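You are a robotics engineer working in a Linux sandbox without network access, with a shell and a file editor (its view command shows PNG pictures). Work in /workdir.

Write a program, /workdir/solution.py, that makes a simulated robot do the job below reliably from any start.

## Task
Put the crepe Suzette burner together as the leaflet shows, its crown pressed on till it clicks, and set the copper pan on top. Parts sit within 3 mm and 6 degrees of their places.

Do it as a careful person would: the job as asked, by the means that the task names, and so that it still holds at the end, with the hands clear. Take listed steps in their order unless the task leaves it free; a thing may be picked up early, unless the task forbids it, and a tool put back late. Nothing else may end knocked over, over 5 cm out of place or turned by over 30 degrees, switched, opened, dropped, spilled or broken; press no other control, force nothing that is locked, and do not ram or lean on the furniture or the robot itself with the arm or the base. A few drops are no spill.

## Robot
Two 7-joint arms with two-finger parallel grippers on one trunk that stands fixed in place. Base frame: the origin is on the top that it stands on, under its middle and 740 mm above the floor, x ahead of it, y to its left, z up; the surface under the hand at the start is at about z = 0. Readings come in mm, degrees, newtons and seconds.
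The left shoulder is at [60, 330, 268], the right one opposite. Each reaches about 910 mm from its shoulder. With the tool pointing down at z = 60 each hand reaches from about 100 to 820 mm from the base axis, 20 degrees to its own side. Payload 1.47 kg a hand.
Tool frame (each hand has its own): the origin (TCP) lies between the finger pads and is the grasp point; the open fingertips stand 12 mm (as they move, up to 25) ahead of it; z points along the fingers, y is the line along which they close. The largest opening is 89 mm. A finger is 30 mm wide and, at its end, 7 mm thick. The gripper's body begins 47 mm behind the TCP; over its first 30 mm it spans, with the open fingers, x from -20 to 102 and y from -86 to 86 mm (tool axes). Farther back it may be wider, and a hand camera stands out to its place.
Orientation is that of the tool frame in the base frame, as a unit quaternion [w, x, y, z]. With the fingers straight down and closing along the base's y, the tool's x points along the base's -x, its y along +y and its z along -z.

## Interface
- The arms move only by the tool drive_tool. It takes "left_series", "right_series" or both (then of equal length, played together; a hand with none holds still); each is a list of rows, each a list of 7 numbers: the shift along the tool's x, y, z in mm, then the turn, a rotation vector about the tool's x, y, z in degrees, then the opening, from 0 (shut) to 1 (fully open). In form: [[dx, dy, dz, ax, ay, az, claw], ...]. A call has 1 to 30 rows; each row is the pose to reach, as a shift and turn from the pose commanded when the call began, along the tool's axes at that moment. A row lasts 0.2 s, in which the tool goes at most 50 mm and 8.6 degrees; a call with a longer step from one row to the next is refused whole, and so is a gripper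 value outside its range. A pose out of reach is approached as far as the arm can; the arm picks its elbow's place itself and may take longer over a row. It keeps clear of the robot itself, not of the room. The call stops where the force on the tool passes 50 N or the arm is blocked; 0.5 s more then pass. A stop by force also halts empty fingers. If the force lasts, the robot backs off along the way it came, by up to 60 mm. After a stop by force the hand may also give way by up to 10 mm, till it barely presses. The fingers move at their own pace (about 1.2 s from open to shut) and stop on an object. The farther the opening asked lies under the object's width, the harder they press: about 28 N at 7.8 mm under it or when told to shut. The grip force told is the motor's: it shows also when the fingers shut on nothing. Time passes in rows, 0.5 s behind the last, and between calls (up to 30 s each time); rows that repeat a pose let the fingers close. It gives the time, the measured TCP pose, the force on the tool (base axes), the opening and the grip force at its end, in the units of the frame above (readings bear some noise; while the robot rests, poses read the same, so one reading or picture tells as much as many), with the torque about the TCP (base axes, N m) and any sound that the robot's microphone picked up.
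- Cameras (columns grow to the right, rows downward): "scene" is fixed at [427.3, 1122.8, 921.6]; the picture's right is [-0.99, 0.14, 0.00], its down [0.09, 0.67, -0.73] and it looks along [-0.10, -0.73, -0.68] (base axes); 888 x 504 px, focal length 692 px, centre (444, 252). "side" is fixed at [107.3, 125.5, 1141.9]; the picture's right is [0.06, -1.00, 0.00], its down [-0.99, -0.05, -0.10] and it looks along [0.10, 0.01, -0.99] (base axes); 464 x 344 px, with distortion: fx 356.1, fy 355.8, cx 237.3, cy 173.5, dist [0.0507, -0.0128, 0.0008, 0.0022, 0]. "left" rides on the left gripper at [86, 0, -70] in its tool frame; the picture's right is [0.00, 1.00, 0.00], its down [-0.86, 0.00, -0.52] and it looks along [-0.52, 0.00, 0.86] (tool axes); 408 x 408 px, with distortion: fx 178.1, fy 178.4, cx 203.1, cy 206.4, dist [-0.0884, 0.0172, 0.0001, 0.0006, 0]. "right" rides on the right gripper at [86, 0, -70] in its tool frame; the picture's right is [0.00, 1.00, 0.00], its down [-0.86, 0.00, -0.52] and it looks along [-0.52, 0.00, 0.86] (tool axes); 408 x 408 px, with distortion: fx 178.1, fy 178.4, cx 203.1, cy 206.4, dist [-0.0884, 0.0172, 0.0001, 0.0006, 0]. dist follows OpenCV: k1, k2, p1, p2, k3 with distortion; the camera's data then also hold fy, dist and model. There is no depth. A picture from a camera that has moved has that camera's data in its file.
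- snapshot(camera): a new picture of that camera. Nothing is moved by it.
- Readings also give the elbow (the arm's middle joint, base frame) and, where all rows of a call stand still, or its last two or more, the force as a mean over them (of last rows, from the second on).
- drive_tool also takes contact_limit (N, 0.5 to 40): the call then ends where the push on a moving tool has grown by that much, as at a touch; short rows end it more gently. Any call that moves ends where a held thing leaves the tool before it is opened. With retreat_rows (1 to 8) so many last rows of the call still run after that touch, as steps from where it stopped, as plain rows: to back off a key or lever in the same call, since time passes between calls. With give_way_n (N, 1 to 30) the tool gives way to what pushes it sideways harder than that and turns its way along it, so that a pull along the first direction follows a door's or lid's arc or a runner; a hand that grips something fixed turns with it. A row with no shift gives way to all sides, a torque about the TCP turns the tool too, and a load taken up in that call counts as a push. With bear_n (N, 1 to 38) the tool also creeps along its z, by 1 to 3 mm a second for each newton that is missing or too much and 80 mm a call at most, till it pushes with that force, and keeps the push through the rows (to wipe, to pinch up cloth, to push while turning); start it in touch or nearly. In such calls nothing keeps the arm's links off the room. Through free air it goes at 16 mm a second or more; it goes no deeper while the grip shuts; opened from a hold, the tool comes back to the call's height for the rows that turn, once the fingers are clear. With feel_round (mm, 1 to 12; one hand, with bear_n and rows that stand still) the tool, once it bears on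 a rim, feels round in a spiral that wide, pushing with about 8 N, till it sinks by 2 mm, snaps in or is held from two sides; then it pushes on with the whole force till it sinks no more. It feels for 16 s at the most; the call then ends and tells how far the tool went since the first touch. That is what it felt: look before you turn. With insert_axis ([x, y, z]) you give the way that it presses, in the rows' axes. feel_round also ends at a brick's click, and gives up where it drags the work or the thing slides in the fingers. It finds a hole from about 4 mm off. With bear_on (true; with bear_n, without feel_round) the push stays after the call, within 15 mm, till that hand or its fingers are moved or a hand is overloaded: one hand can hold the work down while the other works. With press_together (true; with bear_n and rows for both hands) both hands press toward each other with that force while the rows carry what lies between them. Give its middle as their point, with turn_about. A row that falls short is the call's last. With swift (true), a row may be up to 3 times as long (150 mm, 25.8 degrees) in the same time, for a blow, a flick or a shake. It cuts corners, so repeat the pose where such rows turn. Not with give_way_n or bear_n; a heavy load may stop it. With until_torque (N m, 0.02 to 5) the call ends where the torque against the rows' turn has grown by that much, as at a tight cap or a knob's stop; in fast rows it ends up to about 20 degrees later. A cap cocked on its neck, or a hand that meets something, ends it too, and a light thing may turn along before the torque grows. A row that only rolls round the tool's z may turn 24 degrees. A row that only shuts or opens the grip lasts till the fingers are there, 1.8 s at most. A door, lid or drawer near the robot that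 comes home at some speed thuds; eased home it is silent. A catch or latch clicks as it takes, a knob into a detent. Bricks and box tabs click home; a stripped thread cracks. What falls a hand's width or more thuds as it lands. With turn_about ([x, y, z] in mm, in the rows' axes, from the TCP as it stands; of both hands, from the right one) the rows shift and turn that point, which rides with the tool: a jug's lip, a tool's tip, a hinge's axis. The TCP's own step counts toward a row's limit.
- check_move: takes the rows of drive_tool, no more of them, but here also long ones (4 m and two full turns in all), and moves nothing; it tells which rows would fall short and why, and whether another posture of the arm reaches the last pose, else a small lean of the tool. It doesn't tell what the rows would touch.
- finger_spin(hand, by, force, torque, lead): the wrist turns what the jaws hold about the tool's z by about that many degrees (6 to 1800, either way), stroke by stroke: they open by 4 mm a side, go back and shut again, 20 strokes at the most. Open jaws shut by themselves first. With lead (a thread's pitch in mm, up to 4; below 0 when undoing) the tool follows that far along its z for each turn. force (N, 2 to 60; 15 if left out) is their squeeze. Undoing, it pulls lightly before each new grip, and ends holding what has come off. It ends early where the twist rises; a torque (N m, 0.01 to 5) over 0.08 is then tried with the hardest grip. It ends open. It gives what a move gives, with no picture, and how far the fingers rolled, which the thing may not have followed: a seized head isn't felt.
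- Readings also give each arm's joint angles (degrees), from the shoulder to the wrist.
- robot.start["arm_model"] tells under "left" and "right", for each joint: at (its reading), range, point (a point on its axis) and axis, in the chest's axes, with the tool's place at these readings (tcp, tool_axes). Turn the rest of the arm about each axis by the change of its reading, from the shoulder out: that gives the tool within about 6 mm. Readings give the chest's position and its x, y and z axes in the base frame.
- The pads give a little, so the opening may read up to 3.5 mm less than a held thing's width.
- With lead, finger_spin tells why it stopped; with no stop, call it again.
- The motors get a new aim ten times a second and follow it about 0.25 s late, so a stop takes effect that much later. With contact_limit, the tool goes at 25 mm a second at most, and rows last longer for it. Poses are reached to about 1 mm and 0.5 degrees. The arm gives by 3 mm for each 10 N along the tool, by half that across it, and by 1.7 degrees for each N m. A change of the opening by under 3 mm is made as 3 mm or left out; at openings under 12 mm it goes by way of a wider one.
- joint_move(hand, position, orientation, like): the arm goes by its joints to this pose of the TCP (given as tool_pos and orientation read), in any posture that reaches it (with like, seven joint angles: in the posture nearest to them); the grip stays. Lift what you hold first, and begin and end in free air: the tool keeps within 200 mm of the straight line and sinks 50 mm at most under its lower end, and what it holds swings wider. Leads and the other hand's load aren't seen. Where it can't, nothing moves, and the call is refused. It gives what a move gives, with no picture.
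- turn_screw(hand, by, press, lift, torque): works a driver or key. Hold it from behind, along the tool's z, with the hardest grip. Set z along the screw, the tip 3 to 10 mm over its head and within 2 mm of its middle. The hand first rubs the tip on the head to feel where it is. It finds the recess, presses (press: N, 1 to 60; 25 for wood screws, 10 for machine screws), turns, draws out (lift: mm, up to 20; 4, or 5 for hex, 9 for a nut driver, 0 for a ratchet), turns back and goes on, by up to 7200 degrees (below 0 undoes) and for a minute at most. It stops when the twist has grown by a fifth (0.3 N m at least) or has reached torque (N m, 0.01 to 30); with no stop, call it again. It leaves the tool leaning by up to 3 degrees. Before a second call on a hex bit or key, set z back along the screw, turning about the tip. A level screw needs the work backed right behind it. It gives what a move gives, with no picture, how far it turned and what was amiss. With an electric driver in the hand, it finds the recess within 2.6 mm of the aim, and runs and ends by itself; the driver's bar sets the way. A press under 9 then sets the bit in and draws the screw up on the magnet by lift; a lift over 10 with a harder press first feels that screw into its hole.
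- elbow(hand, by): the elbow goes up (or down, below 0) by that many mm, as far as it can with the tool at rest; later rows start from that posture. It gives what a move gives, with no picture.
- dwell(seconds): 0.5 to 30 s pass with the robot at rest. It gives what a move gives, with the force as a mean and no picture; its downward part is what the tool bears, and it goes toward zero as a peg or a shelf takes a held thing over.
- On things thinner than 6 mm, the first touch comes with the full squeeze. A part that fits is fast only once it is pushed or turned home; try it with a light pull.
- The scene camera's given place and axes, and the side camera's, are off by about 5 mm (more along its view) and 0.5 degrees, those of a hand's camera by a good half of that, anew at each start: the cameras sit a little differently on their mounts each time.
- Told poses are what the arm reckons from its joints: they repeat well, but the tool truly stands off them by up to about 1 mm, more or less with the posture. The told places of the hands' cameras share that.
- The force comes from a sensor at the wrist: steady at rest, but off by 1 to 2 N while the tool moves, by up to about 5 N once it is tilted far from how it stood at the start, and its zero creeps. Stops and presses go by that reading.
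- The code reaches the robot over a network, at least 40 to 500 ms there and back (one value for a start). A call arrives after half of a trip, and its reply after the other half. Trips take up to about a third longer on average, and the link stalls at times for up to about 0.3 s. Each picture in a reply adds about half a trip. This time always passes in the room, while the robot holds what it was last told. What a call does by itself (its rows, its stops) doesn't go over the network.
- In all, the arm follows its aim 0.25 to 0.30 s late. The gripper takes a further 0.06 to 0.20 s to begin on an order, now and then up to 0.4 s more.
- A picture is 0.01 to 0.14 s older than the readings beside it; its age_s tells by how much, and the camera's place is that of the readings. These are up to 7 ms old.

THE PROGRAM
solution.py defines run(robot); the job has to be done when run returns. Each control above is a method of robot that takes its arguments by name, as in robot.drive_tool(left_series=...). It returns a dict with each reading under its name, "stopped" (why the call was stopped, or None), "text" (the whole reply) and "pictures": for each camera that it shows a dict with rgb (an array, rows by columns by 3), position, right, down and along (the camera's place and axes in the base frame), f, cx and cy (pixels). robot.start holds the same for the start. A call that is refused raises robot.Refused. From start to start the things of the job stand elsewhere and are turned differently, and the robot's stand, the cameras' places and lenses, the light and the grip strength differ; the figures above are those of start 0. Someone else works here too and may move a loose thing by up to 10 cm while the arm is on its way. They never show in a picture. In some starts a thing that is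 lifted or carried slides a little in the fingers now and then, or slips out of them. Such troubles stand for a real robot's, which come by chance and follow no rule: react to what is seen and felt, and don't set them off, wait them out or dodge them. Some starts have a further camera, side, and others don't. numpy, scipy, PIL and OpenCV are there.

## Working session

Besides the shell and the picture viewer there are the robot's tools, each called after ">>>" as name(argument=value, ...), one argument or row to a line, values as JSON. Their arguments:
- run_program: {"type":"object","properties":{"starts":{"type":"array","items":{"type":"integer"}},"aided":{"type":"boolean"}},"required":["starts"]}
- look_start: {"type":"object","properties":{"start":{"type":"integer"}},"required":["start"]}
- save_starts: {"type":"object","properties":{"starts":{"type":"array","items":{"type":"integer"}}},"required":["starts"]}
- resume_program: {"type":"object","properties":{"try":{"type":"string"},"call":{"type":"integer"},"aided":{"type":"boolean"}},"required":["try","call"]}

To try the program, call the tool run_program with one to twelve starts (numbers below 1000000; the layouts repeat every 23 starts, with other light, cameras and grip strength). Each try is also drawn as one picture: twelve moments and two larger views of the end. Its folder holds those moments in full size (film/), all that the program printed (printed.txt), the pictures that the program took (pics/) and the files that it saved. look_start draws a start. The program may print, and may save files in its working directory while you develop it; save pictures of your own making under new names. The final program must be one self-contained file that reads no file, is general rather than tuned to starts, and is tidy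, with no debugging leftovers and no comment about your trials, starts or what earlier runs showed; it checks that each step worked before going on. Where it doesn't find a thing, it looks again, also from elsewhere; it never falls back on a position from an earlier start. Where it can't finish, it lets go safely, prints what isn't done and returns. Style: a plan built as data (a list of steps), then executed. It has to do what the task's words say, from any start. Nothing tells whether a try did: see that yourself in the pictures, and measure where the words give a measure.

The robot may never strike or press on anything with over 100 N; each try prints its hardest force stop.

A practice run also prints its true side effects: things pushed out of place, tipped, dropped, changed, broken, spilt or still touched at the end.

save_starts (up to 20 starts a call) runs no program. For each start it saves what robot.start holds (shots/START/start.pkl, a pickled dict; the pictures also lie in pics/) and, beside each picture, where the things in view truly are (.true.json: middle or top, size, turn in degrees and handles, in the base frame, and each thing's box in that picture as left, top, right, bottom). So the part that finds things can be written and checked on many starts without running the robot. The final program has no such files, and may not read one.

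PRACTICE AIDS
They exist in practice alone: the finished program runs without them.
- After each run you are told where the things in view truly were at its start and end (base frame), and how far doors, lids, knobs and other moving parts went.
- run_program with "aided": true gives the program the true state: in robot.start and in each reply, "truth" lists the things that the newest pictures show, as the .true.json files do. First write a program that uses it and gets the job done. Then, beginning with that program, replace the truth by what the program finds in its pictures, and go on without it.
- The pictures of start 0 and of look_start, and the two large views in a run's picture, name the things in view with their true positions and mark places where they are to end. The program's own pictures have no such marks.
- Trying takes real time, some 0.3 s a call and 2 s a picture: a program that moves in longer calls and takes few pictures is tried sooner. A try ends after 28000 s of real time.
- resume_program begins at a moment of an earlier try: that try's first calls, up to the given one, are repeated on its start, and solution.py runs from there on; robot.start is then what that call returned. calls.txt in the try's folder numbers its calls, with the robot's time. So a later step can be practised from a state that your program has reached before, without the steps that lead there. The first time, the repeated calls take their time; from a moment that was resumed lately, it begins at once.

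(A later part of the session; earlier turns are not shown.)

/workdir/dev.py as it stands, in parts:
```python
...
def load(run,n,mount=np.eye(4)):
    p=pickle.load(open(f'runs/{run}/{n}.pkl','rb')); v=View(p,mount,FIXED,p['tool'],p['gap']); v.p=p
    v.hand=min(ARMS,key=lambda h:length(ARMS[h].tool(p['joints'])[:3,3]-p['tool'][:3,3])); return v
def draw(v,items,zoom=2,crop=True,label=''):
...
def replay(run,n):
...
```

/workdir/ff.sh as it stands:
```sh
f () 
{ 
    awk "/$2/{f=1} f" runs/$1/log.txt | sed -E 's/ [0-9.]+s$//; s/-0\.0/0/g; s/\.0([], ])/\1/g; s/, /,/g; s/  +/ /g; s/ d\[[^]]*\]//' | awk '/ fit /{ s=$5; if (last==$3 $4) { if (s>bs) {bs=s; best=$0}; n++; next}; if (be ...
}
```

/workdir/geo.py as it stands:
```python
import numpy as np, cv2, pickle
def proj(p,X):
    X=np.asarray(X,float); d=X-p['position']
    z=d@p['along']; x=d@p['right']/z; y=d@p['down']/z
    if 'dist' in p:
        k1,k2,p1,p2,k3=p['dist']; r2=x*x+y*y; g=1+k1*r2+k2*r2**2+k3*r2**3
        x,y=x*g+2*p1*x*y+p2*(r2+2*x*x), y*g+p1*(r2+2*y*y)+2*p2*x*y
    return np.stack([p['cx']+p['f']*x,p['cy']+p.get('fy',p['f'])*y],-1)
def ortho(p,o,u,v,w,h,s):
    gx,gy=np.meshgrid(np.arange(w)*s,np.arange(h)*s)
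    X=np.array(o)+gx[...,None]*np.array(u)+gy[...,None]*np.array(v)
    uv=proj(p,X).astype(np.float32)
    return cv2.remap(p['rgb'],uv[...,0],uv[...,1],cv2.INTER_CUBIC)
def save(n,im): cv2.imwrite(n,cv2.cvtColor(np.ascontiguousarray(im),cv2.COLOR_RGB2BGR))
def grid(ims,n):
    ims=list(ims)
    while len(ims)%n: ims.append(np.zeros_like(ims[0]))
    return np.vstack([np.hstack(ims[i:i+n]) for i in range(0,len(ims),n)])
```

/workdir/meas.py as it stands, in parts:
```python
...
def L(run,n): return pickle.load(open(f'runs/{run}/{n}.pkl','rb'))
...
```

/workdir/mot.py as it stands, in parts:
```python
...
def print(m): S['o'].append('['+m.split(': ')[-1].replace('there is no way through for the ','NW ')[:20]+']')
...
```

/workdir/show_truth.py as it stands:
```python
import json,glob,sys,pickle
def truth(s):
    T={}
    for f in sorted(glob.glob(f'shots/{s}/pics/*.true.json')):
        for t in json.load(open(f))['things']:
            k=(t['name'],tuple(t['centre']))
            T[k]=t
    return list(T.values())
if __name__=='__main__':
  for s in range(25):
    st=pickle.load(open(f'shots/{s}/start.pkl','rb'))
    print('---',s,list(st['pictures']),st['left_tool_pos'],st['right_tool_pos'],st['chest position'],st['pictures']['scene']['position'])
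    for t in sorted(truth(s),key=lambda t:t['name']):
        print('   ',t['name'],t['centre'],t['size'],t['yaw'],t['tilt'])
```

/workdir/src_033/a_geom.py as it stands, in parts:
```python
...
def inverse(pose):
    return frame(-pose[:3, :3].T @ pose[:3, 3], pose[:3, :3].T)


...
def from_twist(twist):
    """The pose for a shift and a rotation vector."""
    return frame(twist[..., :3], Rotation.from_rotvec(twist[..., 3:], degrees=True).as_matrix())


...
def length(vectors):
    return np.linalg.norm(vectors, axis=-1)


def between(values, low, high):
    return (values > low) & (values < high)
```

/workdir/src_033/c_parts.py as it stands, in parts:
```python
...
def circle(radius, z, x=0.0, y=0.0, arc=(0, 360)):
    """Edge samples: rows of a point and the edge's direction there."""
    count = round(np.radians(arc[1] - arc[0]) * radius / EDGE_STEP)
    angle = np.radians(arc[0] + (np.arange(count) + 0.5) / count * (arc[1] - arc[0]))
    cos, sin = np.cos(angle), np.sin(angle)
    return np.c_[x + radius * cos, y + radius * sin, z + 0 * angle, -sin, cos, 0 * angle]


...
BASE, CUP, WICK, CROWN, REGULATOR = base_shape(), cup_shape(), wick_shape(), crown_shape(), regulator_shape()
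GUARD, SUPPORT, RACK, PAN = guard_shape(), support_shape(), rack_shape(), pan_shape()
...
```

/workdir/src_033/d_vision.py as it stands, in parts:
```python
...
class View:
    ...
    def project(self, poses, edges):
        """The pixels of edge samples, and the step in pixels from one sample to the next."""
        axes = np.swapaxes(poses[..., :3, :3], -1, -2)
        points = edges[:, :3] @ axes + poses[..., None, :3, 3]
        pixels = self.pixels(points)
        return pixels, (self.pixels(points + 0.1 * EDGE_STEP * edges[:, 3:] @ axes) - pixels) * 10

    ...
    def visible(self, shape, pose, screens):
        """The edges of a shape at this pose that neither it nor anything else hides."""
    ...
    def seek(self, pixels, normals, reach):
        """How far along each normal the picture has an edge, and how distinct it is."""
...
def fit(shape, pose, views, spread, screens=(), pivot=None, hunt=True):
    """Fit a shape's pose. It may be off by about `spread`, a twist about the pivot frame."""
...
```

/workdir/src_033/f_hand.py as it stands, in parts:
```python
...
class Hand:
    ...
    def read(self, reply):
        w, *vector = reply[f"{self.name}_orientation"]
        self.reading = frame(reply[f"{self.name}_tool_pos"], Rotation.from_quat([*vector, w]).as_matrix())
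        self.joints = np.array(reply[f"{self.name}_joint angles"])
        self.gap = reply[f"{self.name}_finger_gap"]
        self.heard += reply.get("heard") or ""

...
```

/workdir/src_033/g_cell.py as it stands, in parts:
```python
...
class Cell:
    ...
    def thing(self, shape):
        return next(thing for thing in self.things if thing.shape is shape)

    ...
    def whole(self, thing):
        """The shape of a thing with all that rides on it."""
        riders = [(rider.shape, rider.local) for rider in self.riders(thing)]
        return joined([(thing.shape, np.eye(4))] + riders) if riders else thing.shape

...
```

>>> run_program(
  starts=[48,49,50,51,52,53,54,55],
)

```text
start 48: the program ran to its end; ended at 552 s after 306 calls; force stops 0; side effects: none; picture: runs/034_start48/film.png
truly, at the start (base frame, mm): burner base middle [425.0, 213.0, 36.0], turned -13.0 degrees; fuel cup middle [40.0, 453.0, 18.0], turned 40.0 degrees; wick block middle [261.0, 478.0, 27.0], turned -125.0 degrees; flame regulator middle [193.0, 348.0, 8.0], turned 19.0 degrees; copper wind guard middle [178.0, -4.0, 42.0], turned -109.0 degrees; pan support middle [380.0, 414.0, 29.0], turned -63.0 degrees; pan support middle [420.0, 434.0, 29.0], turned -63.0 degrees; pan support middle [460.0, 455.0, 29.0], turned -63.0 degrees; copper pan middle [494.0, -253.0, 22.0], turned -68.0 degrees; burner crown middle [429.0, 557.0, 7.0], turned -174.0 degrees; slotted block middle [421.0, 432.0, 8.0], turned -63.0 degrees; leaflet middle [643.0, 171.0, 133.0], turned -91.0 degrees
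truly, at the end (base frame, mm): burner base middle [425.0, 213.0, 36.0], turned -13.0 degrees; fuel cup middle [426.0, 213.0, 42.0], turned -50.0 degrees; flame regulator middle [416.0, 168.0, 72.0], turned -13.0 degrees; copper wind guard middle [426.0, 213.0, 58.0], turned -13.0 degrees; pan support middle [373.0, 196.0, 95.0], turned -163.0 degrees; pan support middle [439.0, 267.0, 95.0], turned 77.0 degrees; pan support middle [468.0, 175.0, 95.0], turned -42.0 degrees; copper pan middle [480.0, 200.0, 134.0], turned -11.0 degrees; burner crown middle [426.0, 213.0, 57.0], turned 113.0 degrees; can of fruit middle [707.0, -370.0, 58.0], turned -96.0 degrees; slotted block middle [420.0, 432.0, 8.0], turned -63.0 degrees
lay the regulator on the crown: the fingers have missed the flame regulator
lay the regulator on the crown: the flame regulator is not where it was
The burner is put together and the pan is on top.

start 49: the program ran to its end; ended at 611 s after 322 calls; force stops 0; side effects: none; picture: runs/034_start49/film.png
truly, at the start (base frame, mm): burner base middle [254.0, 267.0, 36.0], turned -163.0 degrees; fuel cup middle [459.0, 190.0, 18.0], turned 117.0 degrees; wick block middle [302.0, 613.0, 27.0], turned 63.0 degrees; flame regulator middle [480.0, 327.0, 8.0], turned 150.0 degrees; copper wind guard middle [315.0, 61.0, 42.0], turned -1.0 degrees; pan support middle [291.0, 442.0, 29.0], turned -102.0 degrees; pan support middle [335.0, 433.0, 29.0], turned -102.0 degrees; pan support middle [379.0, 423.0, 29.0], turned -102.0 degrees; copper pan middle [499.0, -277.0, 22.0], turned -87.0 degrees; burner crown middle [143.0, 485.0, 7.0], turned 177.0 degrees; leaflet middle [661.0, 150.0, 133.0], turned -90.0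 degrees
truly, at the end (base frame, mm): burner base middle [254.0, 267.0, 36.0], turned -163.0 degrees; fuel cup middle [254.0, 267.0, 42.0], turned 153.0 degrees; wick block middle [253.0, 267.0, 55.0], turned 6.0 degrees; flame regulator middle [239.0, 313.0, 72.0], turned -163.0 degrees; copper wind guard middle [254.0, 266.0, 58.0], turned -164.0 degrees; pan support middle [200.0, 280.0, 95.0], turned 167.0 degrees; pan support middle [293.0, 307.0, 95.0], turned 46.0 degrees; pan support middle [270.0, 212.0, 95.0], turned -74.0 degrees; copper pan middle [201.0, 253.0, 134.0], turned -163.0 degrees; burner crown middle [254.0, 267.0, 57.0], turned 150.0 degrees; slotted block middle [333.0, 431.0, 8.0], turned -102.0 degrees
set the fuel cup in the base's ring: the fuel cup is not where it was
The burner is put together and the pan is on top.

start 50: the program ran to its end; ended at 576 s after 320 calls; force stops 0; side effects: none; picture: runs/034_start50/film.png
truly, at the start (base frame, mm): burner base middle [237.0, -324.0, 36.0], turned -96.0 degrees; fuel cup middle [286.0, 92.0, 18.0], turned 116.0 degrees; wick block middle [172.0, 9.0, 27.0], turned 44.0 degrees; flame regulator middle [179.0, -100.0, 8.0], turned -94.0 degrees; copper wind guard middle [425.0, -198.0, 42.0], turned -72.0 degrees; pan support middle [419.0, -14.0, 29.0], turned -103.0 degrees; pan support middle [463.0, -24.0, 29.0], turned -103.0 degrees; pan support middle [507.0, -34.0, 29.0], turned -103.0 degrees; copper pan middle [360.0, -571.0, 22.0], turned 178.0 degrees; burner crown middle [322.0, 264.0, 7.0], turned 56.0 degrees; slotted block middle [463.0, -26.0, 8.0], turned -103.0 degrees; leaflet middle [675.0, -313.0, 133.0], turned -90.0 degrees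; bag of sugar middle [707.0, 270.0, 69.0], turned -100.0 degrees
truly, at the end (base frame, mm): burner base middle [279.0, -320.0, 36.0], turned -92.0 degrees; fuel cup middle [279.0, -321.0, 42.0], turned -82.0 degrees; wick block middle [280.0, -322.0, 55.0], turned 131.0 degrees; flame regulator middle [233.0, -320.0, 72.0], turned -93.0 degrees; copper wind guard middle [280.0, -321.0, 58.0], turned -92.0 degrees; pan support middle [254.0, -271.0, 95.0], turned 118.0 degrees; pan support middle [337.0, -323.0, 95.0], turned -2.0 degrees; pan support middle [251.0, -368.0, 95.0], turned -122.0 degrees; copper pan middle [278.0, -376.0, 134.0], turned -93.0 degrees; burner crown middle [279.0, -321.0, 57.0], turned 114.0 degrees
The burner is put together and the pan is on top.

start 51: the program ran to its end; ended at 558 s after 328 calls; force stops 0; side effects: none; picture: runs/034_start51/film.png
truly, at the start (base frame, mm): burner base middle [245.0, -195.0, 36.0], turned -90.0 degrees; fuel cup middle [32.0, -124.0, 18.0], turned 78.0 degrees; wick block middle [312.0, 257.0, 27.0], turned 145.0 degrees; flame regulator middle [353.0, -3.0, 8.0], turned 113.0 degrees; copper wind guard middle [236.0, -383.0, 42.0], turned 86.0 degrees; pan support middle [241.0, 124.0, 29.0], turned -59.0 degrees; pan support middle [279.0, 147.0, 29.0], turned -59.0 degrees; pan support middle [318.0, 170.0, 29.0], turned -59.0 degrees; copper pan middle [199.0, -640.0, 22.0], turned 148.0 degrees; burner crown middle [172.0, -28.0, 7.0], turned -176.0 degrees; leaflet middle [567.0, -326.0, 133.0], turned -100.0 degrees; slotted block middle [280.0, 145.0, 8.0], turned -59.0 degrees; can of fruit middle [657.0, -720.0, 58.0], turned -96.0 degrees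; bag of sugar middle [657.0, 320.0, 69.0], turned -100.0 degrees
truly, at the end (base frame, mm): burner base middle [245.0, -195.0, 36.0], turned -90.0 degrees; fuel cup middle [246.0, -196.0, 42.0], turned 153.0 degrees; wick block middle [246.0, -197.0, 55.0], turned 159.0 degrees; flame regulator middle [198.0, -196.0, 72.0], turned -90.0 degrees; copper wind guard middle [246.0, -195.0, 58.0], turned -89.0 degrees; pan support middle [302.0, -195.0, 95.0], turned 1.0 degrees; pan support middle [219.0, -244.0, 95.0], turned -118.0 degrees; pan support middle [218.0, -147.0, 95.0], turned 121.0 degrees; copper pan middle [249.0, -251.0, 134.0], turned -89.0 degrees; burner crown middle [246.0, -196.0, 57.0], turned -177.0 degrees
The burner is put together and the pan is on top.

start 52: the program ran to its end; ended at 697 s after 398 calls; force stops 0; side effects: none; picture: runs/034_start52/film.png
truly, at the start (base frame, mm): burner base middle [401.0, -54.0, 36.0], turned 85.0 degrees; fuel cup middle [110.0, 71.0, 18.0], turned -102.0 degrees; wick block middle [229.0, 90.0, 27.0], turned 136.0 degrees; flame regulator middle [356.0, 148.0, 8.0], turned 102.0 degrees; copper wind guard middle [510.0, 167.0, 42.0], turned 88.0 degrees; pan support middle [28.0, 155.0, 29.0], turned -35.0 degrees; pan support middle [54.0, 192.0, 29.0], turned -35.0 degrees; pan support middle [80.0, 229.0, 29.0], turned -35.0 degrees; copper pan middle [714.0, 11.0, 22.0], turned -101.0 degrees; burner crown middle [36.0, -209.0, 7.0], turned -106.0 degrees; leaflet middle [394.0, 359.0, 133.0], turned 4.0 degrees
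truly, at the end (base frame, mm): burner base middle [401.0, -54.0, 36.0], turned 85.0 degrees; fuel cup middle [401.0, -54.0, 42.0], turned -76.0 degrees; wick block middle [402.0, -53.0, 55.0], turned 109.0 degrees; flame regulator middle [449.0, -57.0, 72.0], turned 85.0 degrees; copper wind guard middle [401.0, -55.0, 58.0], turned 85.0 degrees; pan support middle [346.0, -50.0, 95.0], turned 175.0 degrees; pan support middle [433.0, -9.0, 95.0], turned 55.0 degrees; pan support middle [426.0, -105.0, 95.0], turned -65.0 degrees; copper pan middle [405.0, 1.0, 134.0], turned 85.0 degrees; burner crown middle [401.0, -54.0, 57.0], turned -110.0 degrees
find the parts: the flame regulator is nowhere to be seen
put the wick block in the cup: the wick block is not where it was
The burner is put together and the pan is on top.

start 53: the program ran to its end; ended at 513 s after 287 calls; force stops 0; side effects: none; picture: runs/034_start53/film.png
truly, at the start (base frame, mm): burner base middle [379.0, 211.0, 36.0], turned -24.0 degrees; fuel cup middle [199.0, 617.0, 18.0], turned 147.0 degrees; wick block middle [376.0, 633.0, 27.0], turned -50.0 degrees; flame regulator middle [92.0, 467.0, 8.0], turned -151.0 degrees; copper wind guard middle [540.0, 6.0, 42.0], turned 174.0 degrees; pan support middle [315.0, 548.0, 29.0], turned -114.0 degrees; pan support middle [357.0, 530.0, 29.0], turned -114.0 degrees; pan support middle [398.0, 512.0, 29.0], turned -114.0 degrees; copper pan middle [435.0, -229.0, 22.0], turned 22.0 degrees; burner crown middle [520.0, 587.0, 7.0], turned -161.0 degrees; slotted block middle [356.0, 528.0, 8.0], turned -114.0 degrees; leaflet middle [639.0, 312.0, 133.0], turned -87.0 degrees; can of fruit middle [707.0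, -270.0, 58.0], turned -96.0 degrees
truly, at the end (base frame, mm): burner base middle [379.0, 211.0, 36.0], turned -24.0 degrees; fuel cup middle [380.0, 211.0, 42.0], turned 31.0 degrees; wick block middle [379.0, 211.0, 55.0], turned -89.0 degrees; flame regulator middle [360.0, 168.0, 72.0], turned -22.0 degrees; copper wind guard middle [380.0, 211.0, 58.0], turned -24.0 degrees; pan support middle [324.0, 205.0, 95.0], turned -174.0 degrees; pan support middle [403.0, 262.0, 95.0], turned 66.0 degrees; pan support middle [413.0, 166.0, 95.0], turned -54.0 degrees; copper pan middle [431.0, 188.0, 134.0], turned -24.0 degrees; burner crown middle [380.0, 211.0, 57.0], turned 70.0 degrees; slotted block middle [356.0, 528.0, 8.0], turned -114.0 degrees
The burner is put together and the pan is on top.

start 54: the program ran to its end; ended at 622 s after 306 calls; force stops 0; side effects: none; picture: runs/034_start54/film.png
truly, at the start (base frame, mm): burner base middle [205.0, -108.0, 36.0], turned 35.0 degrees; fuel cup middle [0.0, 189.0, 18.0], turned 12.0 degrees; wick block middle [391.0, 310.0, 27.0], turned 110.0 degrees; flame regulator middle [429.0, -143.0, 8.0], turned -2.0 degrees; copper wind guard middle [210.0, -325.0, 42.0], turned 100.0 degrees; pan support middle [313.0, 172.0, 29.0], turned -118.0 degrees; pan support middle [353.0, 151.0, 29.0], turned -118.0 degrees; pan support middle [393.0, 130.0, 29.0], turned -118.0 degrees; copper pan middle [195.0, -559.0, 22.0], turned -163.0 degrees; burner crown middle [175.0, 109.0, 7.0], turned -131.0 degrees; leaflet middle [608.0, -210.0, 133.0], turned -91.0 degrees; slotted block middle [352.0, 149.0, 8.0], turned -118.0 degrees; can of fruit middle [657.0, -670.0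, 58.0], turned -96.0 degrees
truly, at the end (base frame, mm): burner base middle [205.0, -108.0, 36.0], turned 35.0 degrees; fuel cup middle [206.0, -109.0, 42.0], turned 75.0 degrees; wick block middle [207.0, -109.0, 55.0], turned 99.0 degrees; flame regulator middle [234.0, -149.0, 72.0], turned 35.0 degrees; copper wind guard middle [206.0, -108.0, 58.0], turned 35.0 degrees; pan support middle [183.0, -159.0, 95.0], turned -114.0 degrees; pan support middle [262.0, -102.0, 95.0], turned 5.0 degrees; pan support middle [174.0, -62.0, 95.0], turned 125.0 degrees; copper pan middle [250.0, -73.0, 134.0], turned 37.0 degrees; burner crown middle [206.0, -109.0, 57.0], turned -118.0 degrees
The burner is put together and the pan is on top.

start 55: the program ran to its end; ended at 612 s after 332 calls; force stops 0; side effects: none; picture: runs/034_start55/film.png
truly, at the start (base frame, mm): burner base middle [403.0, -289.0, 36.0], turned 8.0 degrees; fuel cup middle [203.0, 265.0, 18.0], turned 114.0 degrees; wick block middle [163.0, 84.0, 27.0], turned 23.0 degrees; flame regulator middle [340.0, 5.0, 8.0], turned -87.0 degrees; copper wind guard middle [85.0, -178.0, 42.0], turned -167.0 degrees; pan support middle [290.0, 178.0, 29.0], turned -84.0 degrees; pan support middle [335.0, 183.0, 29.0], turned -84.0 degrees; pan support middle [380.0, 188.0, 29.0], turned -84.0 degrees; copper pan middle [204.0, -546.0, 22.0], turned -154.0 degrees; burner crown middle [28.0, 208.0, 7.0], turned -130.0 degrees; leaflet middle [623.0, -94.0, 133.0], turned -91.0 degrees; slotted block middle [335.0, 181.0, 8.0], turned -84.0 degrees; can of fruit middle [657.0, -620.0, 58.0], turned -96.0 degrees
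truly, at the end (base frame, mm): burner base middle [378.0, -275.0, 36.0], turned 10.0 degrees; fuel cup middle [378.0, -276.0, 42.0], turned 152.0 degrees; wick block middle [379.0, -275.0, 55.0], turned -43.0 degrees; flame regulator middle [387.0, -322.0, 72.0], turned 10.0 degrees; copper wind guard middle [378.0, -275.0, 58.0], turned 9.0 degrees; pan support middle [370.0, -220.0, 95.0], turned 100.0 degrees; pan support middle [432.0, -295.0, 95.0], turned -19.0 degrees; pan support middle [335.0, -310.0, 95.0], turned -140.0 degrees; copper pan middle [433.0, -267.0, 134.0], turned 9.0 degrees; burner crown middle [378.0, -276.0, 57.0], turned 150.0 degrees
The burner is put together and the pan is on top.
```

```bash
cd /workdir && cat devtruth.py | head -40; . ./ff.sh; for s in 41 42 44; do echo == $s; f 033_start$s 'set the pan on top' | grep -v "joint" | cut -c1-140 | sed -n '2,34p'; done
```

```text
def truth_pose(t):
    n=t['name']; P=upright(*t['centre'][:2],0,t['yaw'])
    if n=='flame regulator': return REGULATOR,P@shift(0,47.5)@turn(Z,-90)
    if n=='copper pan': return PAN,P@shift(-55)
    if n=='pan support': return SUPPORT,P@shift(2.5,0,4)
    S={'burner base':BASE,'fuel cup':CUP,'wick block':WICK,'burner crown':CROWN,'copper wind guard':GUARD,'slotted block':RACK,'leaflet':LEAFLET}.get(n)
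    return S,P
== 41
491 --- choice right cost 7.17 grasp 36 tilt 39.8
506 drive r [-54.8,-760.6,394.7] F [0,0,0] gap 12.1 
511 fit pan v[107] s0.63 e488 err[0.1 1.5 z-0.3/0 y0 t0.1/0] x1
516 drive r [481.5,-590.3,53.4] F [0,0,0] gap 12.1 
516 fit pan v[108] s0.64 e406 err[0.3 2 z-0.5/0 y0 t0.1/0] x1
516 fit pan v[107,108] s0.65 e894 err[0.1 1.7 z-0.5/0 y0 t0.1/0] x1
519 drive r [500.4,-582.3,27.5] F [0,0,1] gap 12.1 
520 drive r [501,-581,28.4] F [2,0,3] gap 4.4 
520 fit pan v[109] s0.68 e363 err[-0.7 1.7 z0.4/-1 y-0.3 t0.4/0] x6
520 held z 0.35 off [0.1,1.8,-1.3,0.3,-0.8,-1.7]
523 drive r [499.9,-582.3,55.1] F [0,0,-4] gap 4.4 
523 fit pan v[110] s0.68 e368 err[-0.9 2 z26.7/26 y0.1 t0.8/0] x6
523 held z 26.9 off [0.1,1.8,-1.3,0.1,-0.8,-1.8]
530 fit pan v[111] s0.68 e366 err[-2.4 2.7 z159.0/159 y0.7 t0.4/0] x6
530 held z 160.11 off [0.1,1.7,-1.3,-0.1,-0.8,-1.9]
530 fit base v[111] s0.58 e703 err[-0.7 0.9 z0.3/0 y1.1 t0.0/0] x1
534 drive r [268.3,-328.9,155] F [0,0,-4] gap 4.4 
534 fit pan v[112] s0.69 e375 err[-1.6 1.2 z127.5/125 y0 t0.2/1] x6
534 held z 127.5 off [0.1,1.6,-1.3,-0.1,-0.8,-1.9]
534 fit base v[112] s0.59 e532 err[-0.2 0.5 z0.5/0 y0.9 t0.1/0] x1
537 drive r [268.8,-329.8,139.7] F [0,0,-2] gap 4.4 STOP stopped in row 8 (right hand): the force on the tool changed 
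537 fit pan v[113] s0.68 e376 err[-1.8 1.8 z113.2/109 y0 t0.8/1] x6
537 held z 113.2 off [0.1,1.7,-1.3,0.2,-0.9,-1.7]
539 drive r [268.9,-329.9,139.8] F [0,0,0] gap 12.1 
541 drive r [263.6,-351.2,166] F [0,0,0] gap 12.1 
542 drive r [263.4,-350.6,188.1] F [0,0,0] gap 12.1 
549 fit base v[114,115] s0.86 e939 err[0.8 0 z-0.3/0 y1.3 t0.1/0] x1
549 fit pan v[114,115] s0.88 e942 err[-1 -0.1 z111.8/112 y0.7 t0.6/0] x3
549 DONE pan [0.1,-0.1,0,0,0.1,0] err[-1.1 0 z111.7/112 y0.2 t0.2/0] 
549 ===== take the hands away
554 PRINT The burner is put together and the pan is on top.
== 42
441 --- choice right cost 13.84 grasp 3 tilt 39.8
451 fit base v[99] s0.66 e1186 err[-0.4 2.1 z-1.6/0 y1.5 t0.2/0] x1
458 fit base v[100] s0.68 e1412 err[1.4 -1.2 z-2.0/0 y1.5 t0.3/0] x1
467 fit base v[101] s0.67 e1471 err[-1.1 -0.9 z-2.4/0 y1.4 t0.1/0] x1
470 fit base v[102] s0.67 e1350 err[-0.7 0.1 z-2.5/0 y1.5 t0.2/0] x1
476 fit base v[103] s0.68 e1495 err[1.8 0.1 z-2.2/0 y1.4 t0.1/0] x1
476 mount [-1.5,2.9,-2.56,05,0.37,-0.25] score 0.66 err[0.4 -0.4 z1.5/0 y1.9 t0.0/0]
481 drive r [149.3,96.2,184.2] F [0,0,0] gap 12.4 
487 fit pan v[104] s0.64 e486 err[-0.2 0.1 z-0.4/0 y0.3 t0.1/0] x1
492 drive r [298.7,-439.4,54] F [0,0,1] gap 12.4 
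492 fit pan v[105] s0.69 e428 err[-1 0.6 z0.3/0 y0.9 t0.1/0] x1
492 fit pan v[104,105] s0.65 e916 err[-0.8 0.2 z0.3/0 y0.8 t0.1/0] x1
495 drive r [311.3,-421.6,27.9] F [0,0,0] gap 12.4 
496 drive r [311.5,-421.1,28.4] F [2,2,3] gap 4.4 
496 fit pan v[106] s0.68 e388 err[0.4 1.6 z0.7/-1 y1.3 t0.8/1] x6
496 held z 1.05 off [-0.3,-0.5,-0.3,-0.5,0.4,-0.9]
499 drive r [311.2,-421.1,55.8] F [0,0,-4] gap 4.4 
499 fit pan v[107] s0.73 e395 err[-0.5 0.7 z27.6/25 y0.7 t0.8/1] x6
499 held z 27.59 off [-0.3,-0.7,-0.3,0,0.4,-1.2]
513 fit pan v[108] s0.68 e401 err[-1.7 1.9 z162.2/156 y1.5 t0.8/1] x6
513 held z 162.23 off [-0.1,-0.8,-0.4,-0.1,-0.7,-1.4]
513 fit base v[108] s0.36 e569 err[0.2 2.2 z1.0/0 y1 t0.1/0] x1
517 drive r [118.9,52.5,156.1] F [0,0,-4] gap 4.4 
517 fit pan v[109] s0.67 e399 err[-2 1.4 z128.1/122 y0.9 t0.2/1] x6
517 held z 128.12 off [-0.1,-0.9,-0.4,-0.2,-0.7,-1.3]
517 fit base v[109] s0.36 e436 err[0.1 1.8 z1.1/0 y0.3 t0.1/0] x1
519 drive r [116.9,53.2,156.1] F [0,0,-4] gap 4.4 
519 fit pan v[110] s0.68 e401 err[-0.9 3.2 z126.5/120 y1 t0.1/1] x6
519 held z 127.08 off [-0.1,-0.9,-0.4,-0.2,-0.7,-1.3]
519 fit base v[110] s0.34 e428 err[0.4 1.9 z0.4/0 y-0.2 t0.0/0] x1
523 drive r [116.6,54,143] F [0,0,0] gap 4 STOP stopped in row 9 (right hand): the force on the tool changed 
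523 fit pan v[111] s0.72 e395 err[-2.3 1.6 z119.1/107 y0.9 t1.7/2] x6
523 held z 118.07 off [0.2,-1.1,-0.1,-1.4,-1.5,-0.7]
== 44
406 --- choice right cost 11.31 grasp 3 tilt 39.8
416 fit base v[98] s0.59 e1315 err[-2.8 -1.8 z-1.0/0 y-0.6 t0.2/0] x1
420 fit base v[99] s0.55 e1364 err[-1.7 2.2 z-0.3/0 y-0.3 t0.3/0] x1
426 fit base v[100] s0.52 e1512 err[1.6 -0.8 z-0.6/0 y-0.6 t0.4/0] x1
429 fit base v[101] s0.58 e1370 err[0 -2.3 z-1.0/0 y-0.4 t0.1/0] x1
433 fit base v[102] s0.61 e1417 err[-3.2 0.5 z-1.1/0 y-0.3 t0.1/0] x1
433 mount [0.77,-1.12,-1.73,0.03,0.13,01] score 0.49 err[-0.8 -0.1 z0.0/0 y-0.3 t0.2/0]
437 drive r [199.8,44.7,184.9] F [0,0,0] gap 12.1 
441 fit pan v[103] s0.74 e487 err[-0.6 1.3 z-0.1/0 y-0.8 t0.1/0] x1
445 drive r [449.8,-261.3,53.7] F [0,1,1] gap 12.1 
445 fit pan v[104] s0.64 e431 err[-0.9 1 z0/0 y-0.4 t0.0/0] x1
445 fit pan v[103,104] s0.63 e919 err[-0.6 1.2 z0.0/0 y-0.7 t0.0/0] x1
448 drive r [429.3,-270.2,27.8] F [0,1,1] gap 12.1 
449 drive r [429.1,-270.1,28.7] F [-2,0,4] gap 4 
449 fit pan v[105] s0.62 e369 err[-5.2 -0.6 z-0.7/-1 y0.3 t0.7/0] x6
449 held z 0.58 off [-0.6,-1.2,-0.7,-0.2,0.3,-0.8]
451 drive r [429.9,-269.8,56] F [0,1,-4] gap 4.3 
451 fit pan v[106] s0.66 e368 err[-1.6 0 z27.2/26 y0.3 t0.4/0] x6
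451 held z 27.31 off [-0.6,-1.6,-0.7,0.1,0.3,-0.9]
454 drive r [429.9,-269.9,138.4] F [0,1,-4] gap 4.3 
466 fit pan v[107] s0.61 e402 err[1.5 0 z159.5/156 y-0.1 t1.6/1] x6
466 held z 159.49 off [0.2,-1.9,2,-0.6,-1,-1.3]
466 fit base v[107] s0.45 e583 err[-0.5 -0.3 z-0.1/0 y-0.1 t0.0/0] x1
470 drive r [155.7,12.5,157.9] F [1,-2,-5] gap 4 
470 fit pan v[108] s0.69 e402 err[1.1 0.6 z127.5/127 y-0.2 t0.1/1] x6
470 held z 127.48 off [0.2,-1.9,2,-0.6,-1.1,-1.3]
470 fit base v[108] s0.49 e450 err[-0.6 -0.2 z-0.2/0 y-0.2 t0.0/0] x1
473 drive r [153.9,12.4,139.6] F [0,-1,2] gap 4 
473 fit pan v[109] s0.67 e399 err[-0.1 -0.9 z114.1/107 y-0.4 t1.1/2] x6
473 held z 114.12 off [0.1,-1.9,-2.1,-1.1,-1.6,-1.3]
477 drive r [153.9,12,138.5] F [1,-1,-1] gap 12.1 
478 drive r [135.5,1,162.6] F [1,-1,-1] gap 12.1 
479 drive r [135.7,1.3,188.7] F [1,-1,-1] gap 12.1 
```

```bash
cd /workdir && python - <<'E'
import pickle,glob
p=pickle.load(open('runs/033_start41/v%d.pkl'%len(glob.glob('runs/033_start41/v*.pkl')),'rb'))
for t in p['truth']:
    if t['name'] in('copper pan','burner base','flame regulator'): print(t)
E
grep -h DONE runs/033_*/log.txt | grep " pan " | cut -c1-120
```

```text
{'name': 'burner base', 'centre': [284.0, -241.0, 36.0], 'size': [170.0, 170.0, 72.0], 'yaw': -49.0, 'tilt': 0, 'foot_top_z': [0.0, 72.0]}
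{'name': 'flame regulator', 'centre': [249.0, -274.0, 72.0], 'size': [50.0, 145.0, 15.0], 'yaw': -48.0, 'tilt': 0, 'foot_top_z': [65.0, 80.0]}
{'name': 'copper pan', 'centre': [323.0, -282.0, 134.0], 'size': [290.0, 180.0, 43.0], 'yaw': -48.0, 'tilt': 0, 'foot_top_z': [112.0, 155.0]}
549 DONE pan [0.1, -0.1, 0.0, 0.0, 0.1, -0.0] err[-1.1 -0.0 z111.7/112.0 y0.2 t0.2/0] 
544 DONE pan [0.0, 0.1, 0.1, -0.0, -0.0, -0.8] err[0.4 -0.2 z113.2/112.0 y0.7 t0.1/0] 
533 DONE pan [-0.1, 0.0, -0.0, 0.0, -0.1, -0.0] err[0.6 0.4 z111.5/112.0 y-0.3 t0.1/0] 
486 DONE pan [-0.0, 0.0, 0.0, 0.0, -0.0, -0.0] err[-0.1 0.3 z112.2/112.0 y0.0 t0.1/0] 
544 DONE pan [-0.1, 0.1, -0.0, -0.0, -0.0, 0.0] err[0.6 0.5 z111.6/112.0 y-0.3 t0.0/0] 
572 DONE pan [0.1, -0.2, -0.0, 0.1, 0.0, 0.1] err[0.1 -0.4 z112.3/112.0 y0.2 t0.2/0] 
557 DONE pan [0.1, 0.1, 0.0, -0.0, 0.1, -0.0] err[0.8 0.2 z112.2/112.0 y0.4 t0.1/0] 
533 DONE pan [-0.0, 0.0, 0.0, -0.0, -0.1, 0.0] err[-1.1 -0.3 z111.1/112.0 y-0.3 t0.2/0] 
```

```bash
cd /workdir && cat > t1.py <<'E'
exec(open('dev.py').read())
ims=[]
for run,n in (('033_start41',112),('033_start42',109),('033_start41',114),('033_start41',108)):
    c,v=replay(run,n); pan=c.thing(PAN); b=c.thing(BASE)
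    f=fit(PAN,pan.pose,[v],(1,1,1,.5,.5,.5),())
    it=[(PAN,f.pose,())]+([(c.whole(b),b.pose,[(f.pose,PAN.solid)])] if pan.bearer and pan.bearer is not b else [])
    ims.append(draw(v,it,zoom=2,crop=False,label=f'{run} {n}'))
save(np.vstack([np.hstack(ims[:2]),np.hstack(ims[2:])]),'a') if 0 else cv2.imwrite('v/a.png',np.vstack([np.hstack(ims[:2]),np.hstack(ims[2:])])[...,::-1])
E
python t1.py
```

```text
(no output)
```

View /workdir/v/a.png

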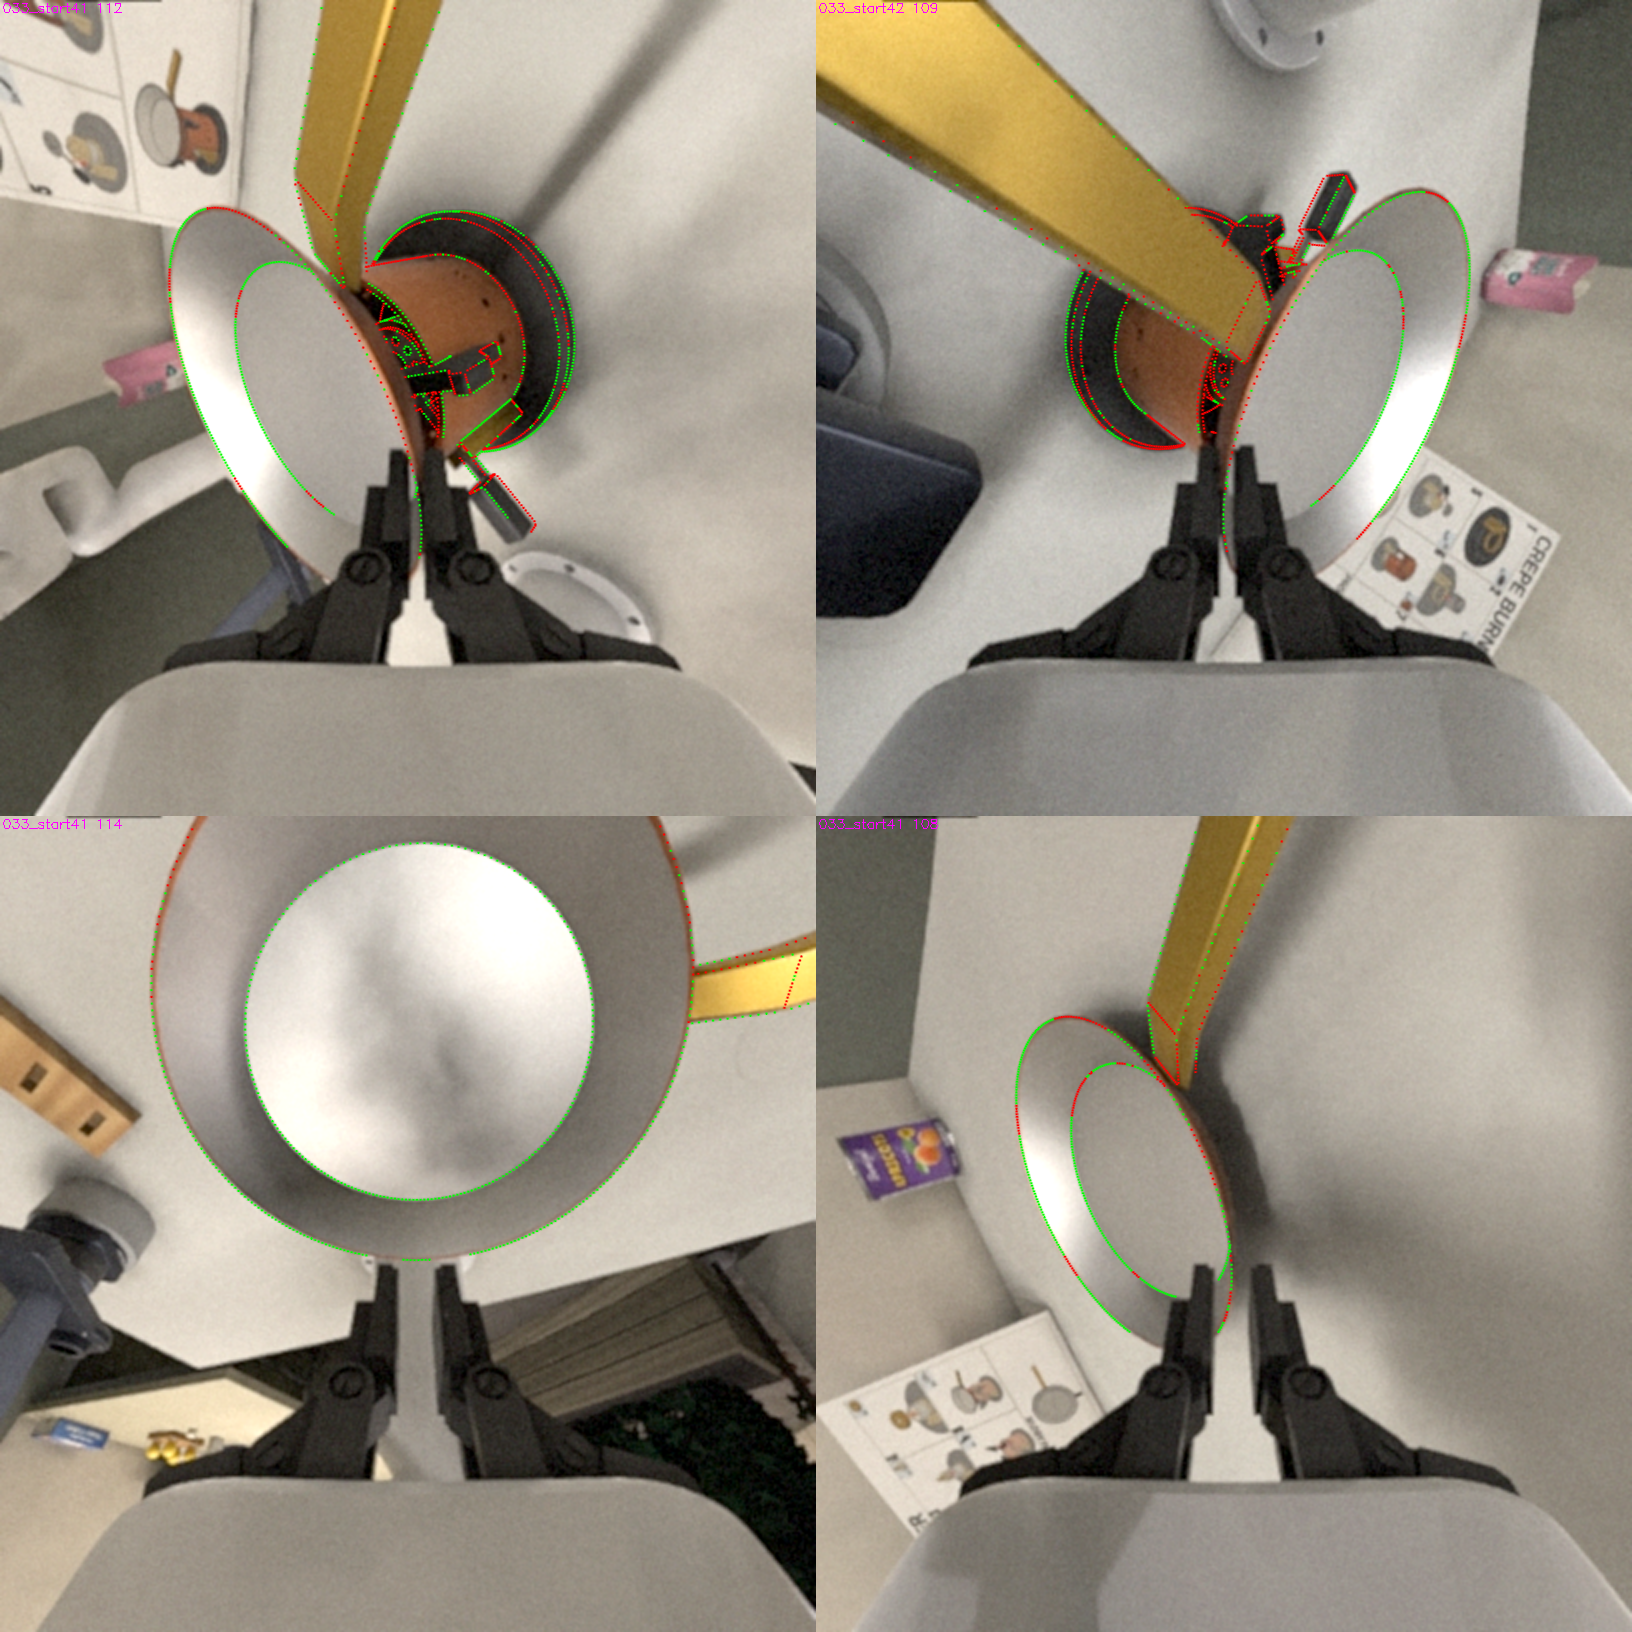

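```bash
cd /workdir && cat > t1.py <<'E'
exec(open('dev.py').read())
ims=[]
for run,n,box in (('033_start41',112,(75,90,160,175)),('033_start41',112,(135,115,220,200)),('033_start41',112,(150,200,235,285)),('033_start42',109,(250,85,335,170)),('033_start42',109,(180,140,265,225)),('033_start41',114,(310,20,395,105))):
    c,v=replay(run,n); pan=c.thing(PAN)
    f=fit(PAN,pan.pose,[v],(1,1,1,.5,.5,.5),()); z=6
    im=cv2.resize((255*np.clip(v.rgb/215.,0,1)**.75).astype(np.uint8),None,fx=z,fy=z,interpolation=cv2.INTER_CUBIC)
    uv,_=v.project(inverse(v.pose)@f.pose,v.visible(PAN,f.pose,())[::3])
    for q in uv: cv2.circle(im,np.int32(((q+.5)*z-.5)*16),20,(0,200,0),-1,cv2.LINE_AA,4)
    ims.append(im[box[1]*z:box[3]*z,box[0]*z:box[2]*z])
cv2.imwrite('v/a.png',np.vstack([np.hstack(ims[:3]),np.hstack(ims[3:])])[...,::-1])
E
python t1.py
```

```text
(no output)
```

View /workdir/v/a.png

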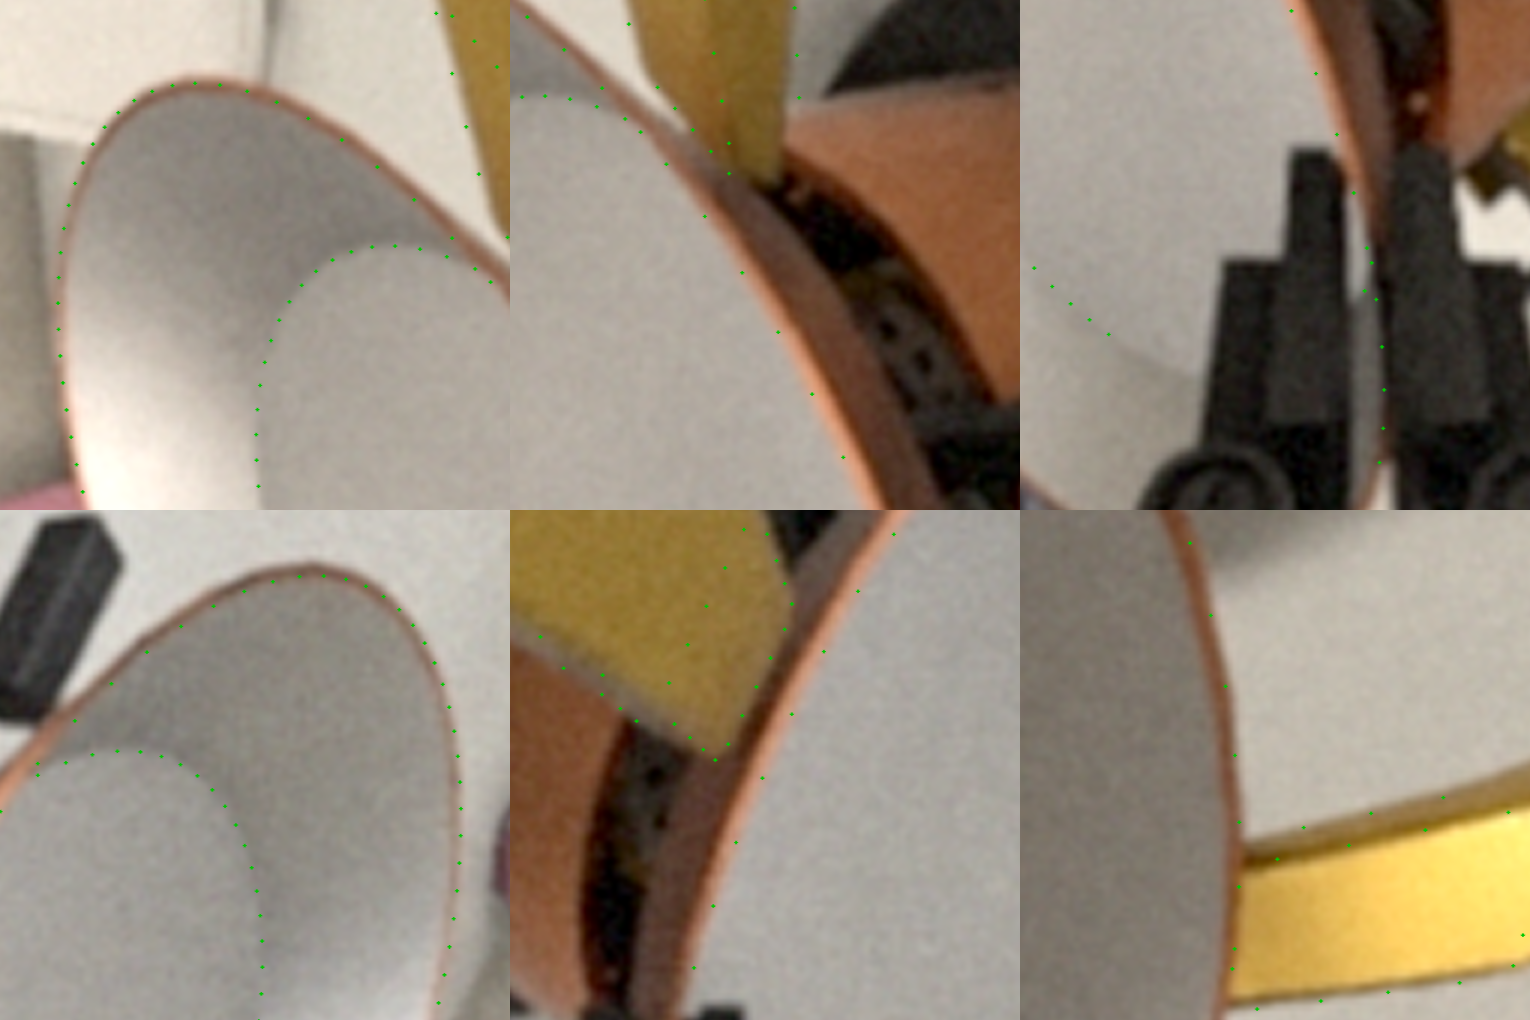

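```bash
cd /workdir && cat > panfit.py <<'E'
exec(open('dev.py').read())
import re
S=[]
for d in sorted(glob.glob('runs/033_*')):
    run=d[5:]; L=open(d+'/log.txt').read(); L=L[L.index('set the pan on top'):]
    for n in sorted({int(k) for m in re.findall(r'fit pan v\[([\d, ]+)\]',L) for k in m.split(',')}):
        c,v=replay(run,n); v.p=None; S.append([v,fit(PAN,c.thing(PAN).pose,[v],(1,1,1,.5,.5,.5),()).pose,run,n])
S=S[::2]; print(len(S))
def circ(r,z,n): a=(np.arange(n)+.5)/n*2*np.pi; return np.c_[r*np.cos(a),r*np.sin(a),z+0*a,-np.sin(a),np.cos(a),0*a]
def ln(a,b,n): sp=np.subtract(b,a,dtype=float); return np.c_[a+np.arange(1,n+1)[:,None]/(n+1)*sp,np.tile(sp/length(sp),(n,1))]
names='zo ri zi rf z0 x1 z1 z2 z3 x4 z4 z5 half rb'.split(); p=np.array([26,88.2,26.3,69,23,112,35,43,34.6,112,26.6,17,7.4,70])
def model(p):
    zo,ri,zi,rf,z0,x1,z1,z2,z3,x4,z4,z5,h,rb=p
    H=[(91,z0),(x1,z1),(200,z2),(200,z3),(x4,z4),(95,z5)]
    G=[circ(90,zo,280),circ(ri,zi,280),circ(rf,2,216),circ(rb,0,216)]+[ln((a[0],y,a[1]),(b[0],y,b[1]),n) for a,b,n in zip(H,H[1:],(11,44,4,44,9)) for y in (-h,h)]
    return np.vstack(G),np.concatenate([np.full(len(g),i if i<4 else 4+(i-4)//2) for i,g in enumerate(G)])
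def solid(x,y,z):
    r=np.hypot(x,y)
    return (r<89.8)&between(z-np.interp(r,[69,88.2],[2,26]),-2.2,-.2)&(z>.2)|(abs(y)<7)&between(x,89,200)&between(z-np.interp(x,[91,112,200],[23,35,43]),-8.2,-.2)
for it,reach in enumerate((1.5,1.25,1.25,1,1,1)):
    E,g=model(p); A=np.eye(len(p))*.5; b=np.zeros(len(p)); keep=[]; hit=np.zeros(9); tot=np.zeros(9)
    for s in S:
        v,P=s[:2]; vis=v.visible(replace(PAN,edges=np.c_[E],solid=solid),P,()); m=(E[:,None,:3]==vis[None,:,:3]).all(-1).any(1)
        C=inverse(v.pose)@P; px,st=v.project(C,E[m]); N=st[:,::-1]*(1,-1)/length(st)[:,None]; o,d=v.seek(px,N,reach)
        J=[((v.project(C@from_twist(t),E[m])[0]-px)*N).sum(1)/.01 for t in np.eye(6)*.01]+[((v.project(C,model(p+t)[0][m])[0]-px)*N).sum(1)/.01 for t in np.eye(len(p))*.01]
        J=np.array(J).T; w=d*np.minimum(length(st)/2,1)/(.1+o**2*2); H=(J.T*w)@J; r=(J.T*w)@o; Hi=np.linalg.inv(H[:6,:6]+np.eye(6))
        A+=H[6:,6:]-H[6:,:6]@Hi@H[:6,6:]; b+=r[6:]-H[6:,:6]@Hi@r[:6]; keep.append((Hi,r[:6],H[:6,6:]))
        np.add.at(hit,g[m],(d>0)&(abs(o)<.5)); np.add.at(tot,g[m],1)
    dp=np.linalg.solve(A,b); p=p+dp
    for s,(Hi,r,Hc) in zip(S,keep): s[1]=s[1]@from_twist(Hi@(r-Hc@dp))
    print(dict(zip(names,p.round(2).tolist())),(hit/np.maximum(tot,1)).round(2))
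E
python panfit.py
```

```text
37
{'zo': 26.33, 'ri': 88.22, 'zi': 26.39, 'rf': 68.9, 'z0': 23.21, 'x1': 111.64, 'z1': 35.12, 'z2': 43.18, 'z3': 34.96, 'x4': 111.24, 'z4': 26.28, 'z5': 17.55, 'half': 7.38, 'rb': 69.88} [0.33 0.3  0.81 0.29 0.44 0.58 0.36 0.52 0.37]
{'zo': 26.47, 'ri': 88.25, 'zi': 26.44, 'rf': 68.85, 'z0': 23.28, 'x1': 111.45, 'z1': 35.11, 'z2': 43.13, 'z3': 34.9, 'x4': 111.0, 'z4': 26.12, 'z5': 17.89, 'half': 7.37, 'rb': 69.84} [0.57 0.38 0.82 0.49 0.48 0.6  0.41 0.55 0.42]
{'zo': 26.54, 'ri': 88.29, 'zi': 26.48, 'rf': 68.83, 'z0': 23.28, 'x1': 111.32, 'z1': 35.04, 'z2': 42.92, 'z3': 34.64, 'x4': 110.9, 'z4': 25.96, 'z5': 18.13, 'half': 7.36, 'rb': 69.83} [0.68 0.45 0.82 0.58 0.49 0.6  0.31 0.56 0.41]
{'zo': 26.58, 'ri': 88.31, 'zi': 26.53, 'rf': 68.82, 'z0': 23.28, 'x1': 111.23, 'z1': 35.02, 'z2': 42.78, 'z3': 34.44, 'x4': 110.86, 'z4': 25.85, 'z5': 18.31, 'half': 7.35, 'rb': 69.82} [0.72 0.52 0.82 0.63 0.51 0.62 0.46 0.56 0.42]
{'zo': 26.61, 'ri': 88.33, 'zi': 26.57, 'rf': 68.82, 'z0': 23.29, 'x1': 111.18, 'z1': 34.99, 'z2': 42.66, 'z3': 34.24, 'x4': 110.94, 'z4': 25.76, 'z5': 18.53, 'half': 7.35, 'rb': 69.79} [0.73 0.56 0.82 0.66 0.51 0.61 0.38 0.57 0.43]
{'zo': 26.63, 'ri': 88.34, 'zi': 26.61, 'rf': 68.82, 'z0': 23.28, 'x1': 111.14, 'z1': 34.96, 'z2': 42.56, 'z3': 34.06, 'x4': 111.06, 'z4': 25.68, 'z5': 18.7, 'half': 7.35, 'rb': 69.75} [0.74 0.59 0.82 0.67 0.51 0.6  0.38 0.57 0.47]
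```

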